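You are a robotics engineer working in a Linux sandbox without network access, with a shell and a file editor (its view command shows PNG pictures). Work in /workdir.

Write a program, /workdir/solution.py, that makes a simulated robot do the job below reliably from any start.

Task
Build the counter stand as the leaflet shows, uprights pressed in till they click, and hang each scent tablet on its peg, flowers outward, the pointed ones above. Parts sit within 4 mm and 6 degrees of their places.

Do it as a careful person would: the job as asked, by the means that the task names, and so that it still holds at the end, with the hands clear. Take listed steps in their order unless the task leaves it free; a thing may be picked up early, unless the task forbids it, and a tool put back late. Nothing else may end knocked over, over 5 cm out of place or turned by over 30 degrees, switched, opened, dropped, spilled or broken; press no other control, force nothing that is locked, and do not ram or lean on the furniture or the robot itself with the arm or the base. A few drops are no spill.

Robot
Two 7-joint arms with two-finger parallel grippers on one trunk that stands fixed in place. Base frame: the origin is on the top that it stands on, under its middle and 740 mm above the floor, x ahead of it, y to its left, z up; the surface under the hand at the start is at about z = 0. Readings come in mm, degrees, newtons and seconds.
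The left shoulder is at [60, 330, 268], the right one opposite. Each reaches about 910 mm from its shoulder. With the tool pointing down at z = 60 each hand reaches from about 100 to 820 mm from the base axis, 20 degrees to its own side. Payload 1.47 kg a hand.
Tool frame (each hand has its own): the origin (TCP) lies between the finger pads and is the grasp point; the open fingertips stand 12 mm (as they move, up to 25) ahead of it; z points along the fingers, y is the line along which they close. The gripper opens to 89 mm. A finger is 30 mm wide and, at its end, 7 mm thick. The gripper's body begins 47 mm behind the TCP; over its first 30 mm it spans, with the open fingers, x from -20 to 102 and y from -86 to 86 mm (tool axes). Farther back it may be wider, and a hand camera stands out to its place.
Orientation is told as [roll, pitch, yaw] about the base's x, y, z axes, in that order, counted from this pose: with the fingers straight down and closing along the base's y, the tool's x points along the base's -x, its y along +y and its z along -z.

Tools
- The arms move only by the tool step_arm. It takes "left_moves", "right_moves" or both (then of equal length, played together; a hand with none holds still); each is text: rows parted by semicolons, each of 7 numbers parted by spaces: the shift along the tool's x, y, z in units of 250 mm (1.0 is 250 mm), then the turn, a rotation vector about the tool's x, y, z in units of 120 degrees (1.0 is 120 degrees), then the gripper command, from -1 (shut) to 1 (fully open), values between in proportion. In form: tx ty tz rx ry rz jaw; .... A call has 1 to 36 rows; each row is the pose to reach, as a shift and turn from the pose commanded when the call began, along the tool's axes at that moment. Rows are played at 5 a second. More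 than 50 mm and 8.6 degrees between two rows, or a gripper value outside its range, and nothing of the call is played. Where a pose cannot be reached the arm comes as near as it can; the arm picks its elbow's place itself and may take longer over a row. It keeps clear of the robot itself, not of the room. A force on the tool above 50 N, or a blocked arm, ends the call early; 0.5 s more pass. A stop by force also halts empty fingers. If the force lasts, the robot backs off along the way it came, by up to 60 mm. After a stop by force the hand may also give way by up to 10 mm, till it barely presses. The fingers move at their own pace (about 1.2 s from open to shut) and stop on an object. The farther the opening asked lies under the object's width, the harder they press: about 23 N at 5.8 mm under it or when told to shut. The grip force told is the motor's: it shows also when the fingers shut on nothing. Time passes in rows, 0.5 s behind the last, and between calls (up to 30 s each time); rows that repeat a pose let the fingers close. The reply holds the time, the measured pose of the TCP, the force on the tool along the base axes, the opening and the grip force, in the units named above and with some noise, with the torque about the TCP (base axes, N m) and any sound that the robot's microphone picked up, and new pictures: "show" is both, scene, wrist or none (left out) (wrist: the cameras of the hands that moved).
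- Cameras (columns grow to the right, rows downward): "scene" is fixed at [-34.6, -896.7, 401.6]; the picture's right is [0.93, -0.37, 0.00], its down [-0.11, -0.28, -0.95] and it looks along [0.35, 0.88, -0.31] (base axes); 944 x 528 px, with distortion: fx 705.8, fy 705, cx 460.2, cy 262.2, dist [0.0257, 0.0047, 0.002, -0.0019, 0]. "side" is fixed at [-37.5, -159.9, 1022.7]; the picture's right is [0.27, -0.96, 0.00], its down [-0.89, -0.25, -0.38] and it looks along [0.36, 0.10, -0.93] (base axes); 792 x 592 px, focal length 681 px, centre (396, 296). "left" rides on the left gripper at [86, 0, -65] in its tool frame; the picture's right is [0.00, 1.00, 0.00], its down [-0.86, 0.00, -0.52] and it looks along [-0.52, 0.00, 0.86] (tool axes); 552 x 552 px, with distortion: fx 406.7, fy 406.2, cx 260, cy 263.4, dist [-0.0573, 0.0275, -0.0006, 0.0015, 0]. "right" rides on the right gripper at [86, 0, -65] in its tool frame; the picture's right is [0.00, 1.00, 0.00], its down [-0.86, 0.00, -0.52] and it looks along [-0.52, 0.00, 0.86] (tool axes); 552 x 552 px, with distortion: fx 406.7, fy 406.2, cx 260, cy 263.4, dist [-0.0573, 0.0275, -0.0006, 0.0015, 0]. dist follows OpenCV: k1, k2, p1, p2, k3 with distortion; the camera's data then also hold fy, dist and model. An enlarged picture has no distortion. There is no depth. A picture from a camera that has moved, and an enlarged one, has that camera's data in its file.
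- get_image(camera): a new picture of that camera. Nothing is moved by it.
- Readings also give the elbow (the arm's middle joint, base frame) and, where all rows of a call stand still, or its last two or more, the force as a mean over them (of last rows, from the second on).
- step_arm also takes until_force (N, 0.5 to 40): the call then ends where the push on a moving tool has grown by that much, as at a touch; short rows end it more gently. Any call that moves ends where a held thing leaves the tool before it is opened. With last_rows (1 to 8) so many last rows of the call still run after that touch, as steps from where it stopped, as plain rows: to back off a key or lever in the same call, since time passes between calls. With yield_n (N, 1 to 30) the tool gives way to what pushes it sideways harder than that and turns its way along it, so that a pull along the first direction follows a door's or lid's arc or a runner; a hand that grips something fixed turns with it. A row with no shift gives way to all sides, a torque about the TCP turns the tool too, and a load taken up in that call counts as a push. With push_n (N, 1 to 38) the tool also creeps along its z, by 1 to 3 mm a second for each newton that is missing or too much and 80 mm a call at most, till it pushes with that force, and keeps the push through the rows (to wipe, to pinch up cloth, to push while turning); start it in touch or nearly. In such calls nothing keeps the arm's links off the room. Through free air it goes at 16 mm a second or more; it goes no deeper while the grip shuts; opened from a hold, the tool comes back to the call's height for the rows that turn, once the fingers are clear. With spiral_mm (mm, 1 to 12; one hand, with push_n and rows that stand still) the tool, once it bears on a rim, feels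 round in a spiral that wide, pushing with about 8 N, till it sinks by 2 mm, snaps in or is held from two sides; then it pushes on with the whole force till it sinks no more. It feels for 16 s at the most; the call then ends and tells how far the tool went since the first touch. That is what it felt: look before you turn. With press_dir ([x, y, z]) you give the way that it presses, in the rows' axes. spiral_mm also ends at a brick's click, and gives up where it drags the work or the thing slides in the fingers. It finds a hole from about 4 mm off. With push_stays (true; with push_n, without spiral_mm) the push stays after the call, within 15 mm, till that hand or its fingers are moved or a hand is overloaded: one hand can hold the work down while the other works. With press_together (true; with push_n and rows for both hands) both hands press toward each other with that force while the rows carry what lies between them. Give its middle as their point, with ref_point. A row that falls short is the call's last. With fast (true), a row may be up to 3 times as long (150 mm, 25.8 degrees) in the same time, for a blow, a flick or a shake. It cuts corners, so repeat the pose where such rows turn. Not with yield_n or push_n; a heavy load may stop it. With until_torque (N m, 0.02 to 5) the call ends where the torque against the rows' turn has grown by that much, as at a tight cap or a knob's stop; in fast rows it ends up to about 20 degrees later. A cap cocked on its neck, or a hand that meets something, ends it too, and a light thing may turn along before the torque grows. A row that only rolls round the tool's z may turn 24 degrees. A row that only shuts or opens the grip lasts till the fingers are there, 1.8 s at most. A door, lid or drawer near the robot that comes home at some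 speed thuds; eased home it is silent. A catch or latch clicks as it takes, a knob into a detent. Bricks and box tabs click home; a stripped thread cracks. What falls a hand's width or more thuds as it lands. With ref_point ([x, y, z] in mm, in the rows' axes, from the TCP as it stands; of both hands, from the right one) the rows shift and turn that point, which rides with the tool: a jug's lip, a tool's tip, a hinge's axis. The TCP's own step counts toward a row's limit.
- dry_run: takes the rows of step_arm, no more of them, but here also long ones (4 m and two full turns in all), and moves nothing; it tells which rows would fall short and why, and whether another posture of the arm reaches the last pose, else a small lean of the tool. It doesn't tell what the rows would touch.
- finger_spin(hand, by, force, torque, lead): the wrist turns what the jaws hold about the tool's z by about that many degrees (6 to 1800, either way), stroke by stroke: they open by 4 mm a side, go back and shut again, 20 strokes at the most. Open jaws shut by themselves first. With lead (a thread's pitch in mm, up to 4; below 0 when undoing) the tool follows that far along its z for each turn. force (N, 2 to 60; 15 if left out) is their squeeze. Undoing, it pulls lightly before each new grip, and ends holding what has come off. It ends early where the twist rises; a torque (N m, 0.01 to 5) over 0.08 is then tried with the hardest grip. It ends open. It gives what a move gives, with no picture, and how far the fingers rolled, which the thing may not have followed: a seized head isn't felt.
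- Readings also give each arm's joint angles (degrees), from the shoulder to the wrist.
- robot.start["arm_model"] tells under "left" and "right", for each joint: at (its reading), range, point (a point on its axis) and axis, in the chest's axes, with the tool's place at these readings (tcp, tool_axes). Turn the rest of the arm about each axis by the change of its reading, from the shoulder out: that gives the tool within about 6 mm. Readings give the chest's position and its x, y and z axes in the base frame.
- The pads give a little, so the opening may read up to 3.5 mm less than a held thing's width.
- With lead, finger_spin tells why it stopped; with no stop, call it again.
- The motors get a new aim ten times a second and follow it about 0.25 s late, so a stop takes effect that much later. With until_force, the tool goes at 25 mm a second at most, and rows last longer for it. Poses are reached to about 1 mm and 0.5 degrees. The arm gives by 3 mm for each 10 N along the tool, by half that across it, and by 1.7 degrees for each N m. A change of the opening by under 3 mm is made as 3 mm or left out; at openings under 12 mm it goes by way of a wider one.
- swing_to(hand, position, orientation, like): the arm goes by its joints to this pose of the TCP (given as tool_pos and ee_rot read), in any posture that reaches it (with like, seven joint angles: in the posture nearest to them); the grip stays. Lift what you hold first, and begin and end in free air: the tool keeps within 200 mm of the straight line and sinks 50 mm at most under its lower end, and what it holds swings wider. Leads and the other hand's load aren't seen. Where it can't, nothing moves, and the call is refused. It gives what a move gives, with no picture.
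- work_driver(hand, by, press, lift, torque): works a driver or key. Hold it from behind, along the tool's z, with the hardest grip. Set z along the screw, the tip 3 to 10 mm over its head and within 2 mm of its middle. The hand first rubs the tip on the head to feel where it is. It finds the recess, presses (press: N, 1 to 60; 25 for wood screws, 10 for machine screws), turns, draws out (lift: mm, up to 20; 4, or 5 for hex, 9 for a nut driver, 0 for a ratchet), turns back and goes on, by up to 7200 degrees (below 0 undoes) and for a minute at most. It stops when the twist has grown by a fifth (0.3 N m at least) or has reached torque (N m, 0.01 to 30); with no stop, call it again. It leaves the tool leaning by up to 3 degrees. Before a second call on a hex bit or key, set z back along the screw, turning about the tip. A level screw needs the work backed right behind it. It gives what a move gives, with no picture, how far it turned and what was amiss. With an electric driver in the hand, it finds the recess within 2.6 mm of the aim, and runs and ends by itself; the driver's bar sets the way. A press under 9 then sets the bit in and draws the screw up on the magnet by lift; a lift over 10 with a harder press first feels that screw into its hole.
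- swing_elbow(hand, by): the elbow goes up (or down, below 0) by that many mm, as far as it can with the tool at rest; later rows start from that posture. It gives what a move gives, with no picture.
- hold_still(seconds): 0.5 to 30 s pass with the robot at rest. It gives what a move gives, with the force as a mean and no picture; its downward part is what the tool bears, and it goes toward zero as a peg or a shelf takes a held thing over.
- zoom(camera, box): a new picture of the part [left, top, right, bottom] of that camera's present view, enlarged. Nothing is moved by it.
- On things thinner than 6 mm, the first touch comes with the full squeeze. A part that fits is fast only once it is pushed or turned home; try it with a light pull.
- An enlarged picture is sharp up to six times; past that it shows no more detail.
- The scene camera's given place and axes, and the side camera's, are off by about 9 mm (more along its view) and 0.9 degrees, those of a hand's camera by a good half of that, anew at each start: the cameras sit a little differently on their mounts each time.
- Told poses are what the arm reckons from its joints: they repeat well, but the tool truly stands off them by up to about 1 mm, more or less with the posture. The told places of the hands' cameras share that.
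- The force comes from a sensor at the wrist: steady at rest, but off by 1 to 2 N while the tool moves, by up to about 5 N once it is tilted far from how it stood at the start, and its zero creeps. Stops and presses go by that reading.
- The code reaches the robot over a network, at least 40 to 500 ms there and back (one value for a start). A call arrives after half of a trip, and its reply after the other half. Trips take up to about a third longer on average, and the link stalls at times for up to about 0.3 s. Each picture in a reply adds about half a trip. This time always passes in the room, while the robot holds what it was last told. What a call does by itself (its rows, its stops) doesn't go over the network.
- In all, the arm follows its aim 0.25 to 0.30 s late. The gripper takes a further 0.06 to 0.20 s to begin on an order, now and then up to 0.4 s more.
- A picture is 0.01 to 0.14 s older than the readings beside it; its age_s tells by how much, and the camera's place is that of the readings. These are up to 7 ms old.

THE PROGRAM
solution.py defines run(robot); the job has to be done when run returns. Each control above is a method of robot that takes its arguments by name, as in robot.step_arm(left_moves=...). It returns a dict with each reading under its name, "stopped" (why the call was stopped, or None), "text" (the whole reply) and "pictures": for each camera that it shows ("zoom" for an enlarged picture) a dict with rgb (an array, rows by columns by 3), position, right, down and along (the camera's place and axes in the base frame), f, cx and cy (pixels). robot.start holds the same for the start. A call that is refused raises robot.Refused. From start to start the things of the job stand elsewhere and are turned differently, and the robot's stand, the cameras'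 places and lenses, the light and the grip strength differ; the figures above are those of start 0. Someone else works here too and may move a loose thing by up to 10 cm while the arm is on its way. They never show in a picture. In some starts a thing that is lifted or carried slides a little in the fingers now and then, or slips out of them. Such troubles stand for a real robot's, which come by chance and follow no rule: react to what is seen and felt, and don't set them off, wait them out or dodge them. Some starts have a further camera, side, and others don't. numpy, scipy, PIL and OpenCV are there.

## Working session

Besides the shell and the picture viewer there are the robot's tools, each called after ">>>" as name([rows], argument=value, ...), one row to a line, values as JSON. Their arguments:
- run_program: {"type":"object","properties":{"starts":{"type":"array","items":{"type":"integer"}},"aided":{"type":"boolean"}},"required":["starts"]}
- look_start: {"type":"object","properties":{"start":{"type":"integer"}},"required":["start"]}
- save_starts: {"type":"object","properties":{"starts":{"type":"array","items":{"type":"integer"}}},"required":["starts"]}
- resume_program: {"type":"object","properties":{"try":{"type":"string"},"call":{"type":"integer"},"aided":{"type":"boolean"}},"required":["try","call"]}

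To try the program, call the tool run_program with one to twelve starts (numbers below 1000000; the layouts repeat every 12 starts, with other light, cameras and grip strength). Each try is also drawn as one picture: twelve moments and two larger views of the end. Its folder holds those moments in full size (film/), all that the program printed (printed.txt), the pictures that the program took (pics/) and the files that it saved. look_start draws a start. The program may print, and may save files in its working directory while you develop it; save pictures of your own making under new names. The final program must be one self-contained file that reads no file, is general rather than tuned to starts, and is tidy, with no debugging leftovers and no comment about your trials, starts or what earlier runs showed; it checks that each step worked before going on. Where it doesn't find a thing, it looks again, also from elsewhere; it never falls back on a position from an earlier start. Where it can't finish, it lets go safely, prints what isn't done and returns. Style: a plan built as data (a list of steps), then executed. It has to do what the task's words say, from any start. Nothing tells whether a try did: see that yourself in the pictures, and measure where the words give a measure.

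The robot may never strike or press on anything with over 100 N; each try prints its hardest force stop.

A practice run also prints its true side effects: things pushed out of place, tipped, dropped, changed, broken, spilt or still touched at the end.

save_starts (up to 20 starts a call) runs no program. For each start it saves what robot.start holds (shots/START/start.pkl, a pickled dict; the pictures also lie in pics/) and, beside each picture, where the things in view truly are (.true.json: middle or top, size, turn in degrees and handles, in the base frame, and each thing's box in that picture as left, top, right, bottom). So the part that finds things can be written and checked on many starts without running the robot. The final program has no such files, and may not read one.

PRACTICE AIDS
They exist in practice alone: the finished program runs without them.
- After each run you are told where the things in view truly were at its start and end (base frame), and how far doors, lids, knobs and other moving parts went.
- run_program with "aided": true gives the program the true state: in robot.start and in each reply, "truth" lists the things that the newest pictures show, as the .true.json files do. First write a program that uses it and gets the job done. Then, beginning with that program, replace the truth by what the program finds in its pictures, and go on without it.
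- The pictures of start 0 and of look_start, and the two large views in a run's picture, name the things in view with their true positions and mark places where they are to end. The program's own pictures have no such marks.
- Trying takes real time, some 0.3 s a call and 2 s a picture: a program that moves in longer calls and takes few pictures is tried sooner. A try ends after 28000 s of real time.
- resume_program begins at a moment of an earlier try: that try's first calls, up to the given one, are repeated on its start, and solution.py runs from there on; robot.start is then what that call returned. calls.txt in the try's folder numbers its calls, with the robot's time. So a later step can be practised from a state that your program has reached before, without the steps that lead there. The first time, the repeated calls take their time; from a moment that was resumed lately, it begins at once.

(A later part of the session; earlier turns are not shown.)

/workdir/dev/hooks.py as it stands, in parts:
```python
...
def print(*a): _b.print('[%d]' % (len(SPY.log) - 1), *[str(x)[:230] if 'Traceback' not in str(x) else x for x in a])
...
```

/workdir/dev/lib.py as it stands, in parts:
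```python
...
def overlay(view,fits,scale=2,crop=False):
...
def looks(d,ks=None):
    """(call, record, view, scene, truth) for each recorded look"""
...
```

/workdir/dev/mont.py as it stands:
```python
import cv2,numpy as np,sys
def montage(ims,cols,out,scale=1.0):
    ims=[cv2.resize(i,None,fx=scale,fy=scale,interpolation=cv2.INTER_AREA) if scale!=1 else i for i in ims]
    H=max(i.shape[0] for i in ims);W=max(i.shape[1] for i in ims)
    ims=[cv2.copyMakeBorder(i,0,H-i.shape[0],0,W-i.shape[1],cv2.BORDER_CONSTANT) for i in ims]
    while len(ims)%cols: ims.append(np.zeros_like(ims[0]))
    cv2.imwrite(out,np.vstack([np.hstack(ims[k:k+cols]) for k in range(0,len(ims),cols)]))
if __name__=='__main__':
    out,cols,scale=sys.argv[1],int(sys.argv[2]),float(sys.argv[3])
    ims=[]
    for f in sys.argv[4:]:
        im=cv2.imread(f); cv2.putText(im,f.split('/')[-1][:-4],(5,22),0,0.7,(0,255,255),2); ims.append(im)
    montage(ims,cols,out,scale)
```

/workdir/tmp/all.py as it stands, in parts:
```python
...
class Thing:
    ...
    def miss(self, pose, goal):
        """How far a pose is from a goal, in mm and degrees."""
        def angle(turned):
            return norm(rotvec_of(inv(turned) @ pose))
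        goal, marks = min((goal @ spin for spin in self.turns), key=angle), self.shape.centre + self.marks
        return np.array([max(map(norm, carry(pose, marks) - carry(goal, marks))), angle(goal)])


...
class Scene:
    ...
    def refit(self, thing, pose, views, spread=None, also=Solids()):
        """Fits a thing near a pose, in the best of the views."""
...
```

```bash
cd /workdir && cat src/05_arm.py
```

```text
# ---------------------------------------------------------------- the arms

SHOULDER, UPPER_ARM, ELBOW, WRIST, FLANGE = 1, 2, 3, 5, 6   # joints whose points are used
SWIVELS = (0, -15, 15, -30, 30, -45, 45, -60, 60)
LIMIT_MARGIN = np.array([6, 8, 8, 2, 8, 12, 5])
CLEARANCE = 25.0                  # what a swinging arm keeps from everything
PARKED = (-160, 18, 65, 80, 0, 85, 90)   # out to the side, with the shoulder's bulge turned away
RAISED = (-20, 0, 70, 0, 120)            # the middle joints, with the hand high up and near the shoulder
ESCAPES = (50 * Z, 110 * Z, 190 * Z, 280 * Z, 35 * X, 35 * X + 150 * Z)   # shifts toward free air
HAND_BALLS = HAND_BODY.balls(26) + (0, 0, 0, 2.0)


class Arm:
    """One arm: its kinematics, what it last read, and what it was last told."""

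    def __init__(self, name, start):
        model, axes = start["arm_model"][name], start["chest axes"]
        chest = frame(start["chest position"], axes[0], axes[2])
        self.name, self.lens = name, Lens()
        self.rest = np.array(model["at"], float)
        self.low, self.high = np.array(model["range"], float).T
        self.points = carry(chest, model["point"])
        self.axes = unit(model["axis"]) @ chest[:3, :3].T
        self.rest_tool = chest @ frame(model["tcp"], model["tool_axes"][0], model["tool_axes"][2])
        self.cross = np.cross(np.eye(3), self.axes[:, None])
        self.shoulder = self.points[SHOULDER]
        foot = self.shoulder * (1, 1, 0)
        self.column = Solids.rod(foot, self.shoulder, 80)   # with the room that the robot keeps from it
        self.read(start)
        self.aim, self.opening = self.tool, FULL_OPENING
        self.held = self.grip = self.pinch = None   # the part in the fingers, its pose there, its width
        self.way_out = []                           # the poses that lead back into free air
        self.resting = False                        # whether it is parked
        self.barred = []                            # postures that it couldn't be brought to

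    def read(self, reply):
        def reading(key):
            return np.array(reply[f"{self.name}_{key}"], float)
        self.tool = tool_pose(reading("tool_pos"), reading("ee_rot"))
        self.joints, self.force = reading("joint angles"), reading("contact_force")
        self.width = float(reading("grip_width"))

    def chain(self, joints):
        """For rows of joint angles: the tool's poses, and the joints' points and axes."""
        a = np.radians(np.atleast_2d(joints) - self.rest)[..., None, None]
        turns = np.eye(3) + np.sin(a) * self.cross + (1 - np.cos(a)) * (self.cross @ self.cross)
        links = np.tile(np.eye(4), (len(a), 7, 1, 1))
        links[..., :3, :3] = turns
        links[..., :3, 3] = self.points - (turns @ self.points[..., None])[..., 0]
        for k in range(1, 7):
            links[:, k] = links[:, k - 1] @ links[:, k]
        points = (links[..., :3, :3] @ self.points[..., None])[..., 0] + links[..., :3, 3]
        axes = (links[..., :3, :3] @ self.axes[..., None])[..., 0]
        return links[:, 6] @ self.rest_tool, points, axes

    def solve(self, joints, pose, swivels=None, rounds=8):
        """Least joint steps to the pose, as the arm takes them, and which rows get there."""
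        for _ in range(rounds):
            tools, points, axes = self.chain(joints)
            turns = Rotation.from_matrix(pose[:3, :3] @ tools[:, :3, :3].transpose(0, 2, 1))
            error = np.hstack([(pose[:3, 3] - tools[:, :3, 3]) / 500, turns.as_rotvec()])
            reached = np.abs(error).max(1) < 5e-4
            slopes = np.dstack([np.cross(axes, tools[:, None, :3, 3] - points) / 500, axes])
            if swivels is not None:
                reach = unit(points[:, WRIST] - self.shoulder)
                level = unit(np.cross(Z, reach))
                a = np.radians(swivels)[:, None]
                across = np.cos(a) * level + np.sin(a) * np.cross(reach, level)
                elbow = np.cross(axes, points[:, ELBOW, None] - points) * (np.arange(7) < 3)[:, None]
                slopes = np.dstack([slopes, np.einsum("njk,nk->nj", elbow, across) / 500])
                error = np.c_[error, np.einsum("nk,nk->n", self.shoulder - points[:, ELBOW], across) / 500]
            elif reached.all():
                break
            normal = slopes.transpose(0, 2, 1) @ slopes + 1e-4 * np.eye(error.shape[1])
            step = np.degrees(slopes @ np.linalg.solve(normal, error[..., None]))[..., 0]
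            joints = joints + step / np.maximum(np.abs(step).max(1, keepdims=True) / 25, 1)
        return joints, reached

    def postures(self, pose):
        """Elbow-up postures for the pose, with the elbow swung aside by various angles."""
        offset = pose[:3, 3] - self.shoulder
        if norm(offset - 245 * pose[:3, 2]) > 715:
            return np.zeros((0, 7))
        radius = norm(offset[:2])
        seeds = np.array([(np.degrees(np.arctan2(offset[1], offset[0])) * self.axes[0, 2],
                           np.interp(radius, (250, 700), (-40, 40)), 0,
                           np.interp(radius, (250, 700), (150, 60)), 0, 70, roll)
                          for roll in range(-180, 180, 30)])
        best = (self.chain(seeds)[0][:, :3, :3] * pose[:3, :3]).sum((1, 2)).argmax()
        joints, _ = self.solve(seeds[[best] * len(SWIVELS)], pose, SWIVELS, 11)
        joints, reached = self.solve(joints, pose)
        joints[:, ::2] = (joints[:, ::2] + 180) % 360 - 180
        for barred in self.barred:
            reached &= np.abs(joints - barred).max(1) > 10
        return joints[reached & (self.leeway(joints) > 0) & (np.abs(joints[:, 2]) < 80)]

    def strain(self, path):
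        """How unhandy a joint path is: twisted, near a limit, or far from the present posture."""
        path = np.atleast_2d(path)
        return (0.05 * np.abs(path[:, [2, 4]]).max(0).sum() + 0.01 * np.abs(path[0] - self.joints).max()
                - 0.3 * min(self.leeway(path).min(), 12))

    def leeway(self, joints):
        """Degrees to spare before a joint nears its limit, or the arm is fully stretched or folded."""
        spare = (np.minimum(joints - self.low, self.high - joints) - LIMIT_MARGIN).min(-1)
        folded = 178.5 - 10.5 * ramp(joints[..., 2], 15, 45) - joints[..., 3]
        return np.minimum(spare, np.minimum(joints[..., 3] - 20, folded))

    def follow(self, joints, poses):
        """The joint paths through the poses, from those of the postures that can follow them."""
        paths = joints[:, None]
        for pose in poses:
            if len(paths):
                joints, reached = self.solve(paths[:, -1], pose)
                good = reached & (self.leeway(joints) > 0) & (np.abs(joints - paths[:, -1]).max(1) < 20)
                paths = np.concatenate([paths, joints[:, None]], 1)[good]
        return list(paths[:, 1:])

    def links(self, joints):
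        """The tool's poses, and the arm's links as rods: two ends and a radius each."""
        tools, p, axes = self.chain(joints)
        forearm = p[:, WRIST] + axes[:, 4] * ((p[:, ELBOW] - p[:, WRIST]) * axes[:, 4]).sum(1)[:, None]
        return tools, [(p[:, SHOULDER], p[:, UPPER_ARM], 62), (p[:, ELBOW], forearm, 74),
                       (forearm, p[:, WRIST], 58),
                       (p[:, WRIST] - 25 * axes[:, 5], p[:, WRIST] + 25 * axes[:, 5], 54)]

    def hand(self, opening, load=None):
        """Balls, in the tool's axes, that fill the hand and a load given as (shape, grip)."""
        balls = [HAND_BALLS, finger_balls(round(opening))]
        return np.vstack(balls + ([carry_balls(load[1], load[0].balls)] if load else []))

    @property
    def load(self):
        return (self.held.shape, self.grip) if self.held else None

    @property
    def down(self):
        """Straight down, in the axes of the next rows."""
        return (-self.aim[2, :3]).tolist()

    def holds(self):
        return self.held is not None and abs(self.width - self.pinch) < 3.5

    def trunk(self, joints):
        """The column and the shoulder's bulge, with the room that the robot keeps from them."""
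        bulge = self.shoulder - 60 * np.sign(self.shoulder[1]) * self.chain(joints)[2][0, SHOULDER]
        return Solids.join([self.column, Solids.rod(self.shoulder, bulge, 84)])

    def solids(self, joints):
        """The room that the robot makes the other arm leave to this one."""
        tools, rods = self.links(joints)
        hand = Solids.join([HAND_BODY, finger_solids(self.width)]).at(tools[0])
        links = [Solids.rod(a[0], b[0], radius) for a, b, radius in rods]
        return Solids.join([self.trunk(joints), Solids.join([hand, *links]).grown(30)])

    def gaps(self, path, room, hand=None):
        """The clearance at each posture of a path: of the links, and of the hand's balls if given."""
        tools, rods = self.links(path)
        balls = np.concatenate([np.dstack([a[:, None] + np.linspace(0, 1, 7)[:, None] * (b - a)[:, None],
                                           np.full((len(a), 7), radius)]) for a, b, radius in rods], 1)
        for k, tool in enumerate(tools):
            gap = room.gap(balls[k])
            if hand is not None:
                at = carry_balls(tool, hand)
                upper = Solids.rod(rods[0][0][k], rods[0][1][k], 63)
                gap = min(gap, room.gap(at), Solids.join([self.column, upper]).gap(at))
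            yield gap


@functools.cache
def finger_balls(opening):
    return finger_solids(opening).balls()


def between(start, end, step=20.0, angle=6.0):
    """Poses at even steps along the straight way from start to end, without the start."""
    shift, rotvec = end[:3, 3] - start[:3, 3], rotvec_of(end @ inv(start))
    count = int(max(np.ceil(norm(shift) / step), np.ceil(norm(rotvec) / angle), 1))
    return [move_by(*shift * t) @ turn(rotvec * t, start[:3, 3]) @ start
            for t in np.arange(1, count + 1) / count]


def through(poses, step=20.0, angle=6.0):
    return [poses[0]] + [p for a, b in zip(poses, poses[1:]) for p in between(a, b, step, angle)]


def hand_gap(hand, poses, room):
    """The least clearance of the hand's balls along the poses."""
    least = np.inf
    for pose in through(poses, 7.0, 3.0)[::-1]:
        least = min(least, room.gap(carry_balls(pose, hand)))
        if least < 0:
            break
    return least


def line_up(arm, poses, room):
    """The best joint path for straight moves through the poses, or None."""
    way = through(poses)
    for path in sorted(arm.follow(arm.postures(way[0]), way), key=arm.strain):
        if all(gap > 6 for gap in arm.gaps(path, room)) and min(arm.gaps(path[::3], Solids(), HAND_BALLS)) > 8:
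            return path
    return None


def swing_is_clear(arm, start, end, room, hand, wanted):
    """Whether the even joint move between two postures keeps the wanted clearance."""
    count = int(np.abs((end - start) * (1, 1, 0.8, 0.8, 0.5, 0.5, 0.3)).sum() / 3) + 3
    path = np.linspace(start, end, count)
    tools = arm.chain(path)[0]
    order = np.argsort(np.arange(count) * 0.618 % 1)
    return all(gap >= wanted(tools[k]) for k, gap in zip(order, arm.gaps(path[order], room, hand)))


def shortest_chain(nodes, is_clear):
    """The shortest chain of clear legs from the first node to the second, or None."""
    cost = np.linalg.norm((nodes[:, None] - nodes) * (1, 1, 1, 1, 0.6, 0.6, 0.4), axis=-1) + 25
    clear = set()
    for _ in range(400):
        before = dijkstra(cost, indices=0, return_predecessors=True)[1]
        if before[1] < 0:
            break
        stops = [1]
        while stops[0]:
            stops.insert(0, before[stops[0]])
        for leg in (leg for leg in zip(stops, stops[1:]) if leg not in clear):
            if not is_clear(*nodes[list(leg)]):
                cost[leg] = cost[leg[::-1]] = 0
                break
            clear.add(leg)
        else:
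            return list(nodes[stops[1:]])
    return None


def route(arm, goal, room, random):
    """Postures to swing through to the goal, by the shortest clear way that is found, or None."""
    nodes, hand = [arm.joints, goal], arm.hand(arm.width, arm.load)
    ends = list(zip(nodes, arm.chain(nodes)[0], arm.gaps(nodes, room, hand)))

    def wanted(tool):
        return min(CLEARANCE, *(gap - 2 + 0.12 * norm(tool[:3, 3] - end[:3, 3]) for _, end, gap in ends))

    def is_clear(start, end):
        return swing_is_clear(arm, start, end, room, hand, wanted)
    for (joints, tool, _), shift in itertools.product(ends, ESCAPES):
        nodes += [path[-1] for path in arm.follow(joints[None], between(tool, shifted(tool, shift), 25))]
    nodes += [np.array([joints[0], *RAISED, joints[6]]) for joints in np.linspace(*nodes[:2], 4)]
    for _ in range(5):
        stops = shortest_chain(np.array(nodes), is_clear)
        if stops:
            return stops
        for _ in range(20):
            a, b = (nodes[k] for k in random.integers(len(nodes), size=2))
            node = a + (b - a) * random.random() + random.normal(size=7) * (14, 12, 6, 12, 6, 10, 25)
            if arm.leeway(node) > 0 and next(arm.gaps(node, room, hand)) >= CLEARANCE:
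                nodes.append(node)
    return None


def short_legs(arm, start, end):
    """Splits a joint move till the tool stays near the straight line of each piece."""
    places = arm.chain(np.linspace(start, end, 9))[0][:, :3, 3]
    bulge = np.linalg.norm(places - np.linspace(places[0], places[-1], 9), axis=1).max()
    if bulge < 90 and places[:, 2].min() > places[[0, -1], 2].min() - 25:
        return [end]
    middle = (start + end) / 2
    return short_legs(arm, start, middle) + short_legs(arm, middle, end)


class Setback(Exception):
    """Something didn't go as planned; the step is taken up again from what is then seen."""


class NoWay(Setback):
    """The arm can't get there from where it is."""


class Rig:
    """The robot's controls, in terms of poses."""

    def __init__(self, robot):
        self.robot = robot
        self.arms = [Arm(name, robot.start) for name in HANDS]
        self.heard, self.random = "", np.random.default_rng(0)

    def other(self, arm):
        return next(other for other in self.arms if other is not arm)

    def note(self, reply):
        for arm in self.arms:
            arm.read(reply)
        return reply

    def play(self, arm, poses, **options):
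        """One call of step_arm through these poses."""
        rows = []
        for pose in poses:
            change = inv(arm.aim) @ pose
            values = [*change[:3, 3] / 250, *rotvec_of(change) / 120, 2 * arm.opening / FULL_OPENING - 1]
            rows.append(" ".join(f"{value:.5f}" for value in values))
        try:
            reply = self.note(self.robot.step_arm(**{arm.name + "_moves": ";".join(rows)}, **options))
        except self.robot.Refused as refusal:
            raise Setback(f"a move was refused: {refusal}") from refusal
        self.heard += str(reply.get("heard") or "")
        way = through([arm.aim, *poses], 0.5) if reply["stopped"] else poses[-1:]
        arm.aim = min(way, key=lambda pose: norm(pose[:3, 3] - arm.tool[:3, 3]))
        if {"push_n", "yield_n"} & set(options) or norm(arm.aim[:3, 3] - arm.tool[:3, 3]) > 4 + norm(arm.force) / 2:
            arm.aim = arm.tool
        return reply

    def glide(self, arm, *poses, step=25.0, **options):
        """Straight moves through the poses; tells whether the tool got to the last one."""
        way = through([arm.aim, *poses], step, 6.0)[1:]
        for first in range(0, len(way), 36):
            if self.play(arm, way[first:first + 36], **options)["stopped"]:
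                return False
        return True

    def move(self, arm, *poses):
        """Straight moves through free air."""
        if not self.glide(arm, *poses):
            raise Setback("the hand was stopped on its way")

    def ease(self, arm, *poses, force=8.0):
        """Slow straight moves close to things, which end at the first touch."""
        if not self.glide(arm, *poses, step=5.0, until_force=force):
            raise Setback("the hand met something on its way")

    def set_fingers(self, arm, opening):
        arm.opening = min(opening, FULL_OPENING)
        self.play(arm, [arm.aim] * 2)

    def look(self, arm, at_load=False):
        """A picture from the hand's camera; what the hand holds only blocks it, unless it is looked at."""
        picture = self.play(arm, [arm.aim], show="wrist")["pictures"][arm.name]
        blinds = [each.trunk(each.joints).grown(-22) for each in self.arms]
        if arm.held and not at_load:
            blinds.append(arm.held.shape.solids.at(arm.tool @ arm.grip))
        return View(picture, arm.lens, arm.tool, arm.width, Solids.join(blinds))

    def swing(self, arm, joints, pose=None, splits=3):
        """An even joint move; one that is refused is made in halves."""
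        pose = arm.chain(joints)[0][0] if pose is None else pose
        try:
            reply = self.note(self.robot.swing_to(
                hand=arm.name, position=pose[:3, 3].tolist(), orientation=tool_angles(pose).tolist(),
                like=joints.tolist()))
        except self.robot.Refused as refusal:
            if not splits:
                raise NoWay(f"a swing was refused: {refusal}") from refusal
            self.swing(arm, (arm.joints + joints) / 2, None, splits - 1)
            return self.swing(arm, joints, pose, splits - 1)
        arm.aim = arm.tool if reply["stopped"] else pose
        if reply["stopped"]:
            raise Setback(f"a swing was stopped: {reply['stopped']}")

    def travel(self, arm, joints, pose, room):
        """Takes the arm through free air to a posture, with the tool at the pose."""
        stops = route(arm, joints, room, self.random)
        try:
            if stops is None:
                raise NoWay("no clear way was found for the arm")
            legs = [leg for a, b in zip([arm.joints] + stops, stops) for leg in short_legs(arm, a, b)]
            for leg in legs[:-1]:
                self.swing(arm, leg)
            self.swing(arm, joints, pose)
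        except NoWay:
            arm.barred.append(joints)
            raise
```

```bash
cd /workdir && cat src/07_scene.py; cat dev/lib.py; cat dev/st.py; cat dev/t40.py; cat dev/ed.py; ls runs | tail -20
```

```text
# ---------------------------------------------------------------- what is known about the table

AREA = ((60, -620), (760, 520))   # the part of the top that is searched
TOP = Solids.box((-400, -1500, -200), (1500, 1500, 0))
FIXTURES = Solids.join([
    Solids.rod(0 * Z, 55 * Z, 52), Solids.box((-150, -32, 85), (73, 32, 112), 6),               # the mast's foot
    Solids.box((-200, -45, 0), (20, 45, 1200)),                                                 # the mast
    Solids.box((715, -1500, 0), (1000, 1500, 2000)),                                            # the wall
    Solids.box((130, 530, 0), (900, 1500, 90)), Solids.box((500, 530, 0), (900, 1500, 280))])   # others' work
LEANING_PLAY = (8, 8, 8, 11, 11, 9)
SURE, PLAIN = 0.5, 0.77           # the qualities from which a fit counts, and is beyond doubt


class Scene:
    """The things on the table, where they were last seen, and the room that they leave."""

    def __init__(self):
        self.base, self.leaflet = Base("base", base_shape()), Leaflet("leaflet", leaflet_shape())
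        self.parts = stand_parts(self.base)
        self.things = [self.base, self.leaflet, *self.parts]
        self.tall = [self.leaflet, *(part for part in self.parts if isinstance(part, Upright))]
        self.surveyed = False

    def solids(self, *without, holders=True):
        known = [thing.shape.solids.at(thing.pose) for thing in self.things
                 if thing.pose is not None and thing not in without]
        return Solids.join(known + [thing.stand for thing in self.things if holders])

    def room(self, *without):
        """All that is in the way; until the survey is done, also wherever unseen things may be."""
        solids = [self.solids(*without), FIXTURES]
        if self.leaflet.pose is None:
            solids.append(Solids.box((480, -900, 0), (900, 900, 280)))
        else:
            solids.append(Solids.box((-210, 150, 0), (210, 300, 265)).at(self.leaflet.pose))
        if not self.surveyed:
            heights = [2 * thing.shape.centre[2] for thing in self.parts if thing.pose is None]
            solids.append(Solids.box((170, -900, 0), (900, 900, max(heights, default=0) + 15)))
        return Solids.join(solids)

    def put(self, thing, pose):
        """Notes a thing's pose; what is mounted on it goes along, and so does its holder."""
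        thing.pose = pose
        if thing.in_holder(pose) and not thing.placed:
            thing.stand = thing.holder.at(placed(*pose[:3, 3], yaw_of(pose)))
        for part in self.parts:
            if part.placed and part.support is thing:
                self.put(part, part.goal)

    def hiding(self, thing, pose):
        """The solids that may hide a thing at this pose."""
        holder = thing.holder.at(pose) if thing.in_holder(pose) else Solids()
        return Solids.join([self.solids(thing, holders=False), holder])

    def refit(self, thing, pose, views, spread=None, also=Solids()):
        """Fits a thing near a pose, in the best of the views."""
        spread = thing.play_at(pose) if spread is None else spread
        others = Solids.join([self.hiding(thing, pose), also])
        pivot = placed(*thing.centre(pose), yaw_of(pose))
        found = fit(thing.shape, pose, best_views(thing.shape, pose, views, others, 3), spread, others, pivot)
        found.pose = thing.oriented(found.pose, views, others)
        return found

    def spot_base(self, views):
        """The base as the best single view shows it, for a camera that isn't calibrated yet."""
        base = self.base
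        fits = [fit(base.shape, pose, [view], UNCALIBRATED)
                for seed in Atlas(views, *AREA).scan(base.shape, base.supplied, 3)
                for pose in base.both_ways(seed) for view in views]
        best = max(fits, key=lambda found: found.quality * found.share, default=None)
        if best and best.quality * best.share > SURE:
            base.pose = placed(*best.pose[:2, 3], 0, yaw_of(best.pose))

    def sightings(self, thing, atlas, fallen):
        """Fits of the thing at the likeliest places, as it is supplied or as it may have fallen."""
        flat, askew = thing.lies() if fallen else ([thing.supplied], [])
        for rests, leaning in ((flat, False), (askew, True)):
            for seed in (seed for rest in rests for seed in atlas.scan(thing.shape, rest, thing.guesses)):
                play = np.array(LEANING_PLAY if leaning else thing.play_at(seed))
                for pose in thing.both_ways(seed):
                    found = self.refit(thing, pose, atlas.views, play * (1, 1, 1, 1, 1, 1 if leaning else 3))
                    if found.quality > 0.6 * SURE:
                        yield self.refit(thing, found.pose, atlas.views, play / 2)

    def is_possible(self, thing, pose):
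        """Whether a part has room at this pose, or a heavy thing could have been pushed there."""
        if isinstance(thing, Part):
            taken = Solids.join([self.solids(thing, holders=False), TOP])
            return taken.gap(carry_balls(pose, thing.shape.balls)) > -3
        return thing.last_seen is None or thing.miss(pose, thing.last_seen)[0] < 160

    def find(self, things, views, fallen=True):
        """Searches the views for these things, the plainest first; returns those that it didn't find."""
        atlas = Atlas(views, *AREA)
        for thing in things:
            thing.pose = None
        for has_fallen, least in ((False, PLAIN), (False, SURE), (True, SURE))[:2 + fallen]:
            missing = [thing for thing in things if thing.pose is None and (thing.rests or not has_fallen)]
            sightings = [(shape, found) for shape, thing in {thing.shape: thing for thing in missing}.items()
                         for found in self.sightings(thing, atlas, has_fallen) if found.trust > least]
            for shape, found in sorted(sightings, key=lambda entry: -entry[1].trust * entry[1].share ** 0.5):
                thing = next((thing for thing in missing if thing.shape is shape and thing.pose is None), None)
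                if thing and self.is_possible(thing, found.pose):
                    self.put(thing, found.pose)
        for thing in (thing for thing in things if thing.pose is not None):
            again = self.refit(thing, thing.pose, views, np.minimum(thing.play_at(thing.pose), 1.5))
            if again.quality > SURE:
                self.put(thing, again.pose)
        return [thing for thing in things if thing.pose is None]


def stand_parts(base):
    """The parts, each with its seat as the leaflet shows it."""
    def upright(row, side):
        length = RAIL_Z[row] + TOP_TENON - BASE_TOP + FOOT_TENON
        seat = move_by(SOCKET_X * (1 if side == "right" else -1), ROW_Y[row], BASE_TOP - FOOT_TENON)
        return Upright(f"{side} {'tall' if row == 'upper' else 'short'} upright", length, base, seat)
    parts = [upright(row, side) for row in ("upper", "lower") for side in ("left", "right")]
    lower = Rail("plain rail", False, base, move_by(0, ROW_Y["lower"], RAIL_Z["lower"]))
    upper = Rail("slotted rail", True, base, move_by(0, ROW_Y["upper"], RAIL_Z["upper"]))
    parts += [lower, upper]
    parts += [Tablet(f"{colour} arched tablet", False, colour, lower, peg)
              for peg, colour in enumerate(("pink", "yellow", "blue", "green"))]
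    parts += [Tablet(f"{colour} pointed tablet", True, colour, upper, peg)
              for peg, colour in enumerate(("purple", "green", "pink", "yellow"))]
    return parts + [Sign("header sign", upper)]
"""dev: loads the sources as one module"""
import glob,pickle,json,sys,time,os
exec(compile(''.join(open(f).read() for f in sorted(glob.glob('/workdir/src/*.py'))),'/workdir/tmp/all.py','exec'))
open('/workdir/tmp/all.py','w').write(''.join(open(f).read() for f in sorted(glob.glob('/workdir/src/*.py'))))
sys.path.insert(0,'/workdir/dev')
from mont import montage
np.set_printoptions(suppress=True,precision=2,linewidth=200)
def view_of(pic,lens,width=88.7):
    told=frame(pic['position'],pic['right'],pic['along'])
    return View(pic,lens,width)
def load_view(path,lens,width=88.7):
    pic=json.load(open(path+'.json')); pic['rgb']=cv2.imread(path+'.png')[...,::-1]
    return view_of(pic,lens,width)
def overlay(view,fits,scale=2,crop=False):
    im=cv2.resize(view.smooth.astype(np.uint8)[...,::-1],None,fx=scale,fy=scale,interpolation=cv2.INTER_CUBIC); P=[]
    for f in fits:
        for e,off,clear in f.matches:
            if e.view is not view: continue
            for p,o,c in zip(e.pixels,off,clear):
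                q=((p+.5)*scale-.5); P.append(q)
                cv2.circle(im,tuple((q*8).astype(int)),8,(0,255,0) if abs(o)<.8 and c>.5 else (0,255,255) if abs(o)<1.6 and c>.5 else (0,0,255),-1,cv2.LINE_AA,3)
    if crop and P:
        lo=np.maximum(np.min(P,0)-25,0).astype(int); hi=(np.max(P,0)+25).astype(int); im=im[lo[1]:hi[1],lo[0]:hi[0]]
    return im
def desc(p): return '%s yaw %.2f tilt %.2f'%(p[:3,3],yaw_of(p),angle_between(p[:3,2],Z))
def load_run(d):
    L=pickle.load(open(glob.glob(f'/workdir/runs/{d}*/log.pkl')[0],'rb'))
    for n,kw,r in L:
        if isinstance(r,dict):
            for p in r['pictures'].values(): p['rgb']=cv2.imdecode(p['rgb'],1)
    return L
def load_survey(d):
    L=load_run(d); tags,truth=pickle.load(open(glob.glob(f'/workdir/runs/{d}*/tags.pkl')[0],'rb'))
    lens={h:Lens() for h in HANDS}; V=[]
    for i,tag in tags:
        (h,p),=L[i][2]['pictures'].items(); v=View(p,lens[h],88.7); v.tag,v.hand=tag,h; V.append(v)
    return V,lens,truth
def bgr(v): return v.smooth.astype(np.uint8)[...,::-1].copy()
SURVEYS=sorted(d.split('/')[-1] for d in glob.glob('/workdir/runs/00[89]_*'))
def truth_things(truth):
    """name -> list of poses (foot frames)"""
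    out={}
    for t in truth:
        n=t['name']; p=placed(*t['centre'][:2],t['foot_top_z'][0],t['yaw'])
        if 'rail' in n: p=p@move_by(0,13,0)
        if not any(norm(p[:3,3]-q[:3,3])<5 for q in out.get(n,[])): out.setdefault(n,[]).append(p)
    return out
RACK=[('yellow',0),('purple',1),('pink',1),('green',0),('yellow',1),('pink',0),('blue',0),('green',1)]
def true_parts(truth):
    T=truth_things(truth); out=[]
    tabs=T['arched scent tablet']+T['pointed scent tablet']; R=inv(tabs[0])
    tabs.sort(key=lambda p:(round((R@p)[1,3]/53),(R@p)[0,3]))
    out+=[(f'{c} {"pointed" if k else "arched"}',tablet_shape(k,c),p) for (c,k),p in zip(RACK,tabs)]
    out+=[('base',base_shape(),T['marble stand base'][0]),('sign',sign_shape(),T['header sign'][0]),('plain',rail_shape(False),T['plain peg rail'][0]),('slotted',rail_shape(True),T['slotted peg rail'][0])]
    out+=[(n,upright_shape(l),p) for n,l in(('short',114),('tall',198)) for p in T[n+' upright']]
    return out
LENSES=pickle.load(open('/workdir/tmp/lenses.pkl','rb'))
def looks(d,ks=None):
    """(call, record, view, scene, truth) for each recorded look"""
    d=glob.glob(f'/workdir/runs/{d}*')[0]; L=pickle.load(open(d+'/log.pkl','rb')); rec=pickle.load(open(d+'/rec.pkl','rb'))
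    for k,r in rec.items():
        if ks is not None and k not in ks: continue
        p=L[k][2]['pictures'][r['arm']]; lens=Lens(); lens.error,lens.table=LENSES.get((d.split('/')[-1],r['arm']),r['error']),r['table']
        S=Scene(); B=[Arm(h,L[0][2]).trunk(np.array(L[k][2][h+'_joint angles'])).grown(-22) for h in HANDS]
        if r['held'] and r['caller']=='views_of': B.append(next(t for t in S.things if t.name==r['held']).shape.solids.at(r['tool']@r['grip']))
        v=View(dict(p,rgb=cv2.imdecode(p['rgb'],1)),lens,r['tool'],r['width'],Solids.join(B)); S.surveyed=r['surveyed']
        for t in S.things: t.pose,t.placed=r['things'][t.name]
        S.by={t.name:t for t in S.things}
        yield k,r,v,S,L[k][2].get('truth',[])
"""dev: a Job restored from a saved state"""
from lib import *
class R: pass
def restore(d,call):
    d=glob.glob(f'/workdir/runs/{d}*')[0]; st=pickle.load(open(d+'/states.pkl','rb'))[call]; L=pickle.load(open(d+'/log.pkl','rb'))
    rb=R(); rb.start={**L[0][2],**{k:v for k,v in L[call][2].items() if k!='arm_model'}}; job=Job(rb); S=job.scene; S.by=by={t.name:t for t in S.things}
    S.surveyed,S.base.back=st['surveyed'],st['back']
    for n,v in st['things'].items(): vars(by[n]).update(v,stand=Solids(*v['stand']))
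    for a in job.rig.arms:
        v=dict(st['arms'][a.name]); vars(a.lens).update(v.pop('lens')); vars(a).update(v,held=by.get(v['held']))
    return job,S
# t40.py RUN:call ...   overlays of the fits of a look
from lib import *
ims=[]
for a in sys.argv[1:]:
  d,k=a.split(':')
  for k,r,v,S,truth in looks(d,[int(k)]):
    part=S.by[r['part']] if r['part'] else None; fs=[]; load=Solids()
    if r['held']:
        part=S.by[r['held']]
        for sp in GRIP_PLAYS:
            f=fit(part.shape,v.tool@r['grip'],[v],sp,S.solids(holders=False),v.tool)
            e=inv(v.tool)@f.pose; print(k,'grip score %.2f tint %.2f share %.2f'%(f.score,f.tint,f.share),(e-r['grip'])[:3,3],rotvec_of(e@inv(r['grip'])))
        fs.append(f); load=part.shape.solids.at(r['tool']@r['grip'])
    elif part and part.pose is not None:
        f=S.refit(part,part.pose,[v]); fs.append(f); print(k,part.name,'score %.2f tint %.2f share %.2f'%(f.score,f.tint,f.share),desc(part.pose),'->',desc(f.pose),part.miss(f.pose,part.pose))
        if truth: t=min(truth,key=lambda t:norm(np.array(t['centre'])-part.centre(f.pose))); print('    truth',t['name'],t['centre'],t['yaw'],t['foot_top_z'])
    if r['caller']=='seat':
        for t in {S.base,part.support}:
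            f=S.refit(t,t.pose,[v],SUPPORT_PLAYS[0],load); fs.append(f); print(k,t.name,'score %.2f tint %.2f share %.2f'%(f.score,f.tint,f.share),(f.pose-t.pose)[:3,3],rotvec_of(f.pose@inv(t.pose)))
    im=overlay(v,fs,1); cv2.putText(im,str(k),(5,20),0,.7,(0,0,255),2); ims.append(im)
while len(ims)%3: ims.append(ims[0]*0)
cv2.imwrite('tmp/a.png',np.vstack([np.hstack(ims[i:i+3]) for i in range(0,len(ims),3)]))
def sub(path, old, new, count=1):
    s=open(path).read(); assert old in s, (path, old[:70]); open(path,'w').write(s.replace(old,new,count))
def cut(path, a, b, new):
    s=open(path).read(); i=s.index(a); j=s.index(b,i) if b else len(s); open(path,'w').write(s[:i]+new+s[j:])
G,SH,V,SE,A,PA,SC,P,J=['/workdir/src/'+n+'.py' for n in '01_geometry 02_shapes 03_vision 04_search 05_arm 06_parts 07_scene 08_planning 09_job'.split()]
026_start156
027_start153
028_start160
028_start161
028_start162
028_start163
028_start164
028_start165
028_start166
028_start167
029_start168
029_start169
029_start170
029_start171
029_start172
029_start173
029_start174
029_start179
030_start173
031_start173
```

```bash
cd /workdir && export OMP_NUM_THREADS=1 && cat runs/029_start169/printed.txt | head -40; cat > dev/t100.py <<'EOF'
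from lib import *
d=sys.argv[1]; ks=range(int(sys.argv[2]),int(sys.argv[3])); name=sys.argv[4]
ims=[];V=[]
for k,r,v,S,truth in looks(d,ks):
    part=S.by[name]
    f=S.refit(part,part.goal,[v],part.slack)
    print(k,r['arm'],r['caller'],'score %.2f tint %.2f share %.2f q %.2f'%(f.score,f.tint,f.share,f.quality),part.miss(f.pose,part.goal), r['tool'][:3,3])
    im=overlay(v,[f],1); cv2.putText(im,str(k),(5,20),0,.7,(0,0,255),2); ims.append(im)
while len(ims)%3: ims.append(ims[0]*0)
cv2.imwrite('tmp/a.png',np.vstack([np.hstack(ims[i:i+3]) for i in range(0,len(ims),3)]))
EOF
python3 dev/t100.py 029_start169 268 292 "pink arched tablet"
```

```text
[3]    swing off [-56.7   1.2  28.9  93.2  -1.   87.  -25.2] [ 15.2  -0.1 -15.5  -0.2   0.3   0.2  -0.4]
[275] check the lower row: the pink arched tablet isn't to be seen in its place
[282] check the lower row: the pink arched tablet isn't to be seen in its place
[288] check the lower row: the pink arched tablet isn't to be seen in its place
[294] check the lower row: the pink arched tablet isn't to be seen in its place
[300] check the lower row: the pink arched tablet isn't to be seen in its place
[307] check the lower row: the pink arched tablet isn't to be seen in its place
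[313] check the lower row: the pink arched tablet isn't to be seen in its place
[320] check the lower row: the pink arched tablet isn't to be seen in its place
[326] check the lower row: the pink arched tablet isn't to be seen in its place
[334] check the lower row: the pink arched tablet isn't to be seen in its place
[340] check the lower row: the pink arched tablet isn't to be seen in its place
[347] check the lower row: the pink arched tablet isn't to be seen in its place
[490] The stand is built and the tablets are hung.
[490] robot time 1143.8 cpu 187
274 right seat score 1.00 tint 0.94 share 0.35 q 1.00 [0.61 0.95] [189.7  13.6 262.2]
277 right views_of score 0.93 tint 0.91 share 0.97 q 0.93 [0.21 1.49] [257.8 223.7 373.5]
280 right views_of score 0.94 tint 0.95 share 0.93 q 0.94 [0.12 1.39] [166.2 185.4 354.5]
282 right views_of score 0.94 tint 0.88 share 0.95 q 0.94 [0.63 1.19] [237.2 145.1 373.3]
284 right views_of score 0.92 tint 0.94 share 0.94 q 0.92 [0.21 1.64] [241.4 211.5 372.7]
286 right views_of score 0.93 tint 0.94 share 0.93 q 0.93 [0.58 1.48] [165.2 180.6 354. ]
288 right views_of score 0.94 tint 0.84 share 0.95 q 0.94 [0.46 1.24] [238.2 143.8 373.3]
290 right views_of score 0.90 tint 0.91 share 0.94 q 0.90 [0.19 1.34] [231.5 195.1 373.5]
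```

```bash
cd /workdir && cat src/03_vision.py
```

```text
# ---------------------------------------------------------------- pictures

ORIENTATIONS = 8
EDGE_NOISE, EDGE_BIAS = 2.0, 1.0   # in pixels

# Each colour as lit and as shaded, and how far it may stray: the logarithms of red over
# green, green over blue and brightness, all relative to the wooden top.
COLOURS = {
    "wood": ((-0.01, -0.06, 0.3), (0.05, 0.06, -0.4), 0.07),
    "white": ((-0.19, -0.36, 0.65), (-0.17, -0.32, 0.05), 0.08),
    "brown": ((0.05, -0.18, -0.65), (0.2, 0.08, -1.25), 0.11),
    "forest": ((-0.38, -0.3, -0.3), (-0.17, -0.06, -0.8), 0.11),
    "yellow": ((-0.12, 0.42, 0.3), (0.0, 0.72, -0.6), 0.15),
    "green": ((-0.56, 0.06, 0.15), (-0.34, 0.18, -0.7), 0.13),
    "blue": ((-0.62, -0.61, 0.25), (-0.36, -0.49, -0.5), 0.12),
    "purple": ((0.0, -0.77, 0.3), (0.04, -0.65, -0.5), 0.12),
    "pink": ((0.29, -0.51, 0.3), (0.34, -0.35, -0.6), 0.13),
}


class Lens:
    """What has been learnt about one hand's camera: its mounting error and its colours."""

    def __init__(self):
        self.error = np.zeros(6)
        self.table = None


class View:
    """One picture with its camera, and what blocks its sight: the fingers, and the solids given."""

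    def __init__(self, picture, lens, tool, width, blinds=Solids()):
        self.lens, self.tool = lens, tool
        self.focal = np.array([picture["f"], picture.get("fy", picture["f"])], float)
        self.middle = np.array([picture["cx"], picture["cy"]], float)
        self.dist = np.array(picture.get("dist", np.zeros(5)), float)
        self.blinds = Solids.join([finger_solids(width).at(self.tool), blinds])
        self.smooth = cv2.GaussianBlur(np.ascontiguousarray(picture["rgb"], np.float32), (0, 0), 0.8)
        self.size = np.array(self.smooth.shape[1::-1])
        self.noise = max(float(np.percentile(self.gradient()[1], 35)), 0.003)
        self.cache = {}

    def camera(self, error=None):
        error = self.lens.error if error is None else error
        return self.tool @ CAMERA_MOUNT @ move_by(*error[:3]) @ turn(error[3:])

    @property
    def eye(self):
        return self.camera()[:3, 3]

    def project(self, points, error=None):
        q = carry(inv(self.camera(error)), points)
        depth = np.maximum(q[..., 2], 1.0)
        x, y = np.clip(q[..., 0] / depth, -1.5, 1.5), np.clip(q[..., 1] / depth, -1.5, 1.5)
        k1, k2, p1, p2, k3 = self.dist
        r2 = x * x + y * y
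        gain = 1 + r2 * (k1 + r2 * (k2 + r2 * k3))
        bent = np.stack([x * gain + 2 * p1 * x * y + p2 * (r2 + 2 * x * x),
                         y * gain + p1 * (r2 + 2 * y * y) + 2 * p2 * x * y], -1)
        return bent * self.focal + self.middle

    def inside(self, pixels, border=3):
        return ((pixels >= border) & (pixels <= self.size - 1 - border)).all(-1)

    def sample(self, image, pixels):
        pixels = pixels.astype(np.float32)
        return cv2.remap(image, pixels[..., 0], pixels[..., 1], cv2.INTER_LINEAR,
                         borderMode=cv2.BORDER_REPLICATE)

    def cached(self, key, make):
        if key not in self.cache:
            self.cache[key] = make()
        return self.cache[key]

    def gradient(self):
        """The colour gradient's direction, and its strength relative to brightness."""
        gx, gy = (cv2.Sobel(self.smooth, cv2.CV_32F, *order) / 8 for order in ((1, 0), (0, 1)))
        xx, yy, xy = (gx * gx).sum(-1), (gy * gy).sum(-1), (gx * gy).sum(-1)
        strength = np.sqrt((xx + yy + np.hypot(xx - yy, 2 * xy)) / 2)
        return np.arctan2(2 * xy, xx - yy) / 2, strength / (self.smooth.mean(-1) + 60)

    def edge_distances(self):
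        """For faint and for clear edges of each orientation, the distance to the nearest one."""
        def make():
            angle, strength = self.gradient()
            grid = np.dstack(np.meshgrid(*map(np.arange, self.size)))
            across = np.dstack([np.cos(angle), np.sin(angle)])
            ridge = ((strength >= self.sample(strength, grid + across))
                     & (strength >= self.sample(strength, grid - across)))
            maps = np.empty((2, ORIENTATIONS, *strength.shape), np.uint8)
            for k in range(ORIENTATIONS):
                aligned = ridge & (np.abs(np.cos(angle - k * np.pi / ORIENTATIONS)) > 0.94)
                for level, floor in enumerate((3 * self.noise, 3 * self.noise + 0.025)):
                    blank = (~(aligned & (strength > floor))).astype(np.uint8)
                    maps[level, k] = np.minimum(4 * cv2.distanceTransform(blank, cv2.DIST_L2, 3), 255)
            return maps
        return self.cached("distances", make)

    def likeness(self, colour):
        """How much each pixel looks like this colour, from 0 to 1."""
        def make():
            log = np.log((self.smooth + 4) / (self.lens.table + 4))
            mix = np.array([[1, 0, 1 / 3], [-1, 1, 1 / 3], [0, -1, 1 / 3]]) * (1, 1, 0.25)
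            tones, strays = log @ mix.astype(np.float32), {}
            for name, (lit, shaded, tolerance) in COLOURS.items():
                lit, shaded = (np.float32((1, 1, 0.25)) * np.float32(end) for end in (lit, shaded))
                along = np.clip((tones - lit) @ (shaded - lit) / norm(shaded - lit) ** 2, 0, 1)
                off = tones - lit - along[..., None] * (shaded - lit)
                strays[name] = np.sqrt(np.einsum("ijk,ijk->ij", off, off)) / tolerance
            least = np.min(list(strays.values()), 0)
            return {name: np.uint8(255 * ramp(stray, 1.9, 0.9) * ramp(stray - least, 0.5, 0))
                    for name, stray in strays.items()}
        return self.cached("likeness", make)[colour] / np.float32(255)

    def unmasked(self):
        """1 where the picture shows the room, 0 where its sight is blocked."""
        def make():
            grid = np.dstack(np.meshgrid(*(np.arange(2, size, 4) for size in self.size)))
            rays = np.c_[((grid - self.middle) / self.focal).reshape(-1, 2), np.ones(grid.size // 2)]
            hidden = self.blinds.hides(carry(self.camera(), 600 * rays), self.eye, margin=2)
            return cv2.resize(np.float32(~hidden.reshape(grid.shape[:2])), self.size.tolist())
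        return self.cached("unmasked", make)


def table_colour(views):
    """The wooden top's colour in these views: the middle one of their warm pixels."""
    pixels = np.vstack([view.smooth[:340:5, ::5].reshape(-1, 3) for view in views])
    warmth = np.log((pixels[:, 0] + 4) / (pixels[:, 2] + 4))
    usual = np.percentile(warmth, 65)
    return np.median(pixels[np.abs(warmth - usual) < 0.1], 0)


# ---------------------------------------------------------------- fitting a shape to pictures

@dataclass
class Edges:
    """The points of a shape's edges that one view shows."""
    view: View
    local: np.ndarray
    pixels: np.ndarray
    normals: np.ndarray
    outline: np.ndarray
    tinted: np.ndarray
    scale: float
    share: float


def visible_edges(shape, pose, view, others, most=320):
    eye = view.eye
    points, tangents, first, second = shape.vectors.transpose(1, 0, 2)
    toward = unit(carry(inv(pose), eye) - points)
    a, b = np.einsum("ij,ij->i", first, toward), np.einsum("ij,ij->i", second, toward)
    rim = (a > 0) != (b > 0)
    keep = np.select([shape.kinds == Shape.SHARP, shape.kinds == Shape.SMOOTH],
                     [(a > 0) | (b > 0), rim], a > 0.3)
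    index = np.flatnonzero(keep)
    index = index[~shape.solids.hides(points[index], carry(inv(pose), eye), 0.7, -0.7)]
    whole = max(len(index), 1)
    index = index[view.inside(view.project(carry(pose, points[index])), 5)]
    world = carry(pose, points[index])
    index = index[~(others.hides(world, eye, margin=0.4) | view.blinds.hides(world, eye, margin=0.8))]
    share = len(index) / whole
    pixels = view.project(carry(pose, points[index]))
    along = view.project(carry(pose, points[index] + 0.2 * tangents[index])) - pixels
    normals = unit(along[:, ::-1] * (1, -1))
    outward = np.where((shape.kinds[index] == Shape.MARK)[:, None], second[index], first[index] + second[index])
    out = view.project(carry(pose, points[index] + 0.2 * outward)) - pixels
    normals *= np.where(np.einsum("ij,ij->i", out, normals) < 0, -1, 1)[:, None]
    scale = view.focal[0] / norm(carry(pose, shape.centre) - eye)
    some = np.flatnonzero(np.linalg.norm(along, axis=1) > 0.04 * scale)
    cells = np.c_[pixels[some] // 2.5, np.round(normals[some] * 1.5)]
    some = some[np.sort(np.unique(cells, axis=0, return_index=True)[1])]
    if len(some) > most:
        some = some[np.linspace(0, len(some) - 1, most).astype(int)]
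    index = index[some]
    outline = rim[index] | (shape.kinds[index] == Shape.MARK)
    tinted = shape.tinted[index] & (shape.kinds[index] != Shape.MARK) & rim[index]
    return Edges(view, points[index], pixels[some], normals[some], outline, tinted, scale, share)


def find_edges(edges, reach):
    """For each point, how far out along its normal the picture's edge lies, and how clear it is."""
    view, step = edges.view, 0.5
    offsets = np.arange(-reach - 1.5, reach + 1.6, step)
    lines = edges.pixels[:, None] + offsets[:, None] * edges.normals[:, None]
    along = edges.normals[:, None, ::-1] * (1, -1)
    profile = sum(view.sample(view.smooth, lines + k * along) for k in (-1, 0, 1)) / 3
    slope = np.linalg.norm(profile[:, 2:] - profile[:, :-2], axis=-1) / (2 * step)
    slope = (slope[:, :-2] + 2 * slope[:, 1:-1] + slope[:, 2:]) / 4
    before, here, after = slope[:, :-2], slope[:, 1:-1], slope[:, 2:]
    offsets = offsets[3:-3]
    strength = here / (profile[:, 3:-3].mean(-1) + 60)
    clear = ramp(strength, 1.5 * view.noise, 4 * view.noise + 0.008)
    merit = ((here >= before) & (here > after)) * np.sqrt(here) * np.exp(-(offsets / reach) ** 2)
    rows, best = np.arange(len(here)), merit.argmax(1)
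    a, b, c = before[rows, best], here[rows, best], after[rows, best]
    offset = offsets[best] + step * np.clip((a - c) / np.minimum(2 * (a - 2 * b + c), -1e-6), -0.5, 0.5)
    return offset, clear[rows, best] * (merit[rows, best] > 0)


@dataclass
class Fit:
    """A fitted pose; score is the share of the outline that the pictures confirm."""
    pose: np.ndarray
    score: float = 0.0
    tint: float = 0.0
    share: float = 0.0
    matches: list = field(default_factory=list)

    @property
    def quality(self):
        return self.score * float(ramp(self.tint, 0.1, 0.45))

    @property
    def trust(self):
        """The quality for a search, which one view alone can easily mislead."""
        return self.quality - 0.22 * (len(self.matches) < 2)


class Fitter:
    """Moves a shape from a guessed pose till its edges lie on those in the pictures.

    spread tells how far the guess may be off: three shifts and three turns, along
    and about the axes of pivot (by default the base axes, at the shape's centre).
    """

    def __init__(self, shape, guess, views, spread, others=Solids(), pivot=None):
        self.shape, self.guess, self.views, self.others = shape, guess, views, others
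        self.spread = np.array(spread, float)
        self.pivot = move_by(*carry(guess, shape.centre)) if pivot is None else pivot

    def pose(self, x):
        return self.pivot @ move_by(*x[:3]) @ turn(x[3:]) @ inv(self.pivot) @ self.guess

    def linearised(self, x, most):
        """Each view's edges at x, with the pixels' derivatives by the six parameters."""
        poses = [self.pose(x + 0.05 * step) for step in np.eye(6)]
        for view in self.views:
            edges = visible_edges(self.shape, self.pose(x), view, self.others, most)
            if len(edges.pixels) >= 8:
                moved = np.stack([view.project(carry(p, edges.local)) for p in poses], -1)
                yield edges, (moved - edges.pixels[..., None]) / 0.05

    def search(self, x):
        """A random search that narrows, round by round, about its best guesses."""
        random = np.random.default_rng(0)
        best, width = x[None], self.spread
        for round_ in range(6):
            seen = list(self.linearised(best[0], 140))
            if not seen:
                break
            count = 2500 if round_ == 0 else 700
            tries = best[random.integers(len(best), size=count)] + random.normal(size=(count, 6)) * width
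            tries = np.vstack([best, np.clip(tries, -3 * self.spread, 3 * self.spread)])
            merit = sum(self.merit(edges, slopes, tries - best[0], width) for edges, slopes in seen)
            merit = merit / sum(len(edges.pixels) for edges, _ in seen)
            merit -= 0.004 * ((tries / np.maximum(self.spread, 1e-6)) ** 2).sum(1)
            best, width = tries[np.argsort(-merit)[:24 if round_ < 3 else 6]], width * 0.45
        return best[0]

    def merit(self, edges, slopes, steps, width):
        view = edges.view
        wander = np.median(np.linalg.norm(slopes * width, axis=(1, 2)))
        blur = float(np.clip(0.25 * wander, 1.0, 12.0))
        pixels = edges.pixels + (steps @ slopes.reshape(-1, 6).T).reshape(len(steps), -1, 2)

        def flat(p):
            p = np.clip(p + 0.5, 0, view.size - 1).astype(np.int32)
            return p[..., 1] * view.size[0] + p[..., 0]
        angle = np.arctan2(edges.normals[:, 1], edges.normals[:, 0])
        bins = np.round(angle * ORIENTATIONS / np.pi).astype(int) % ORIENTATIONS
        index = flat(pixels) + bins * view.size.prod()
        falloff = np.exp(-0.5 * (np.arange(256) / 4 / blur) ** 2).astype(np.float32)
        faint, clear = view.edge_distances().reshape(2, -1)
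        merit = (0.4 * falloff[faint[index]] + 0.6 * falloff[clear[index]]) @ np.where(edges.outline, 1, 0.6)
        if self.shape.colour != "wood":
            likeness = view.likeness(self.shape.colour).ravel()
            step = edges.normals[edges.tinted] * max(1.5 * edges.scale, blur, 2.0)
            rim = pixels[:, edges.tinted]
            merit += 0.6 * (likeness[flat(rim - step)] - 0.6 * likeness[flat(rim + step)]).sum(1)
        return merit

    def refine(self, x):
        """Least squares on the edges found nearby; a seventh unknown lets the outline swell."""
        prior = np.diag(1 / np.maximum([*self.spread, EDGE_BIAS], 1e-3) ** 2)
        for reach in (4.0, 3.0, 2.0, 2.0):
            matches, rows = [], []
            for edges, slopes in self.linearised(x, 320):
                matches.append((edges, *find_edges(edges, reach)))
                rows.append(np.c_[np.einsum("pk,pkj->pj", edges.normals, slopes), edges.outline])
            if not matches:
                return Fit(self.pose(x))
            rows, (outline, offsets, clear) = np.vstack(rows), map(np.concatenate, zip(
                *((edges.outline, offset, clear) for edges, offset, clear in matches)))
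            weights, step = clear * np.where(outline, 1, 0.5) / EDGE_NOISE ** 2, np.zeros(7)
            for _ in range(5):
                robust = weights / (1 + ((offsets - rows @ step) / (0.3 * reach)) ** 2) ** 2
                step = np.linalg.solve(rows.T @ (rows * robust[:, None]) + prior,
                                       rows.T @ (robust * offsets) - prior[:, :6] @ x)
            x = x + step[:6]
        close = ramp(np.abs(offsets - rows @ step), 1.8, 0.8)
        seen, counts = [edges for edges, _, _ in matches], np.where(outline, 1, 0.15)
        return Fit(self.pose(x), float((clear * close) @ counts / max(counts.sum(), 12)),
                   self.tint(seen), max(edges.share for edges in seen), matches)

    def tint(self, seen):
        """How well the colour just inside the outline agrees with the shape's."""
        values = [edges.view.sample(edges.view.likeness(self.shape.colour),
                                    (edges.pixels - edges.normals * max(2 * edges.scale, 2))[None])[0]
                  [edges.tinted] for edges in seen]
        return float(np.concatenate([*values, np.full(4, 0.4)]).mean())

    def run(self):
        return self.refine(self.search(np.zeros(6)))


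def fit(shape, guess, views, spread, others=Solids(), pivot=None):
    return Fitter(shape, guess, views, spread, others, pivot).run()


UNCALIBRATED = (8, 8, 8, 0.5, 0.5, 2)


def fingertips_in(views):
    """The fit of the open fingertips, which alone stay sharp in the views' median."""
    view = copy.copy(views[0])
    view.smooth, view.blinds, view.cache = np.median([view.smooth for view in views], 0), Solids(), {}
    return fit(fingertips_shape(), view.tool, [view], (2, 2, 2, 0, 0, 0))


def calibrate(lens, shape, pose, views, others):
    """Finds a camera's mounting error, and the shape's pose, from views of it from several sides.

    The fingertips, whose place is known, tell the camera's shift from its turn.
    """
    for spread in (UNCALIBRATED, (2, 2, 2, 0.3, 0.3, 0.4), (1, 1, 1, 0.2, 0.2, 0.2)):
        fits = [fit(shape, pose, [view], spread, others) for view in views]
        matches = [match for found in fits if found.score > 0.6 for match in found.matches]
        if len(matches) < 3:
            return None
        fingers = fingertips_in(views)
        own = fingers.matches if fingers.score > 0.75 and spread is not UNCALIBRATED else []

        def moved(x):
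            return move_by(*x[6:9]) @ turn(x[9] * Z, pose[:3, 3]) @ pose

        def misses(x, at, edges, offset, clear):
            pixels = edges.view.project(carry(at, edges.local), x[:6])
            return clear * (np.einsum("ij,ij->i", pixels - edges.pixels, edges.normals) - offset)

        def residuals(x):
            return np.concatenate([x[:6] / (3.5, 3.5, 8, 0.3, 0.3, 0.3), [moved(x)[2, 3] / (0.5 if own else 0.01)],
                                   *(misses(x, moved(x), *match) for match in matches),
                                   *(np.tile(misses(x, views[0].tool, *match), 20) for match in own)])
        x = np.r_[lens.error, np.zeros(4)]
        for loss in ("linear", "cauchy"):
            x = least_squares(residuals, x, loss=loss).x
        lens.error, pose = x[:6], moved(x)
    return pose
```

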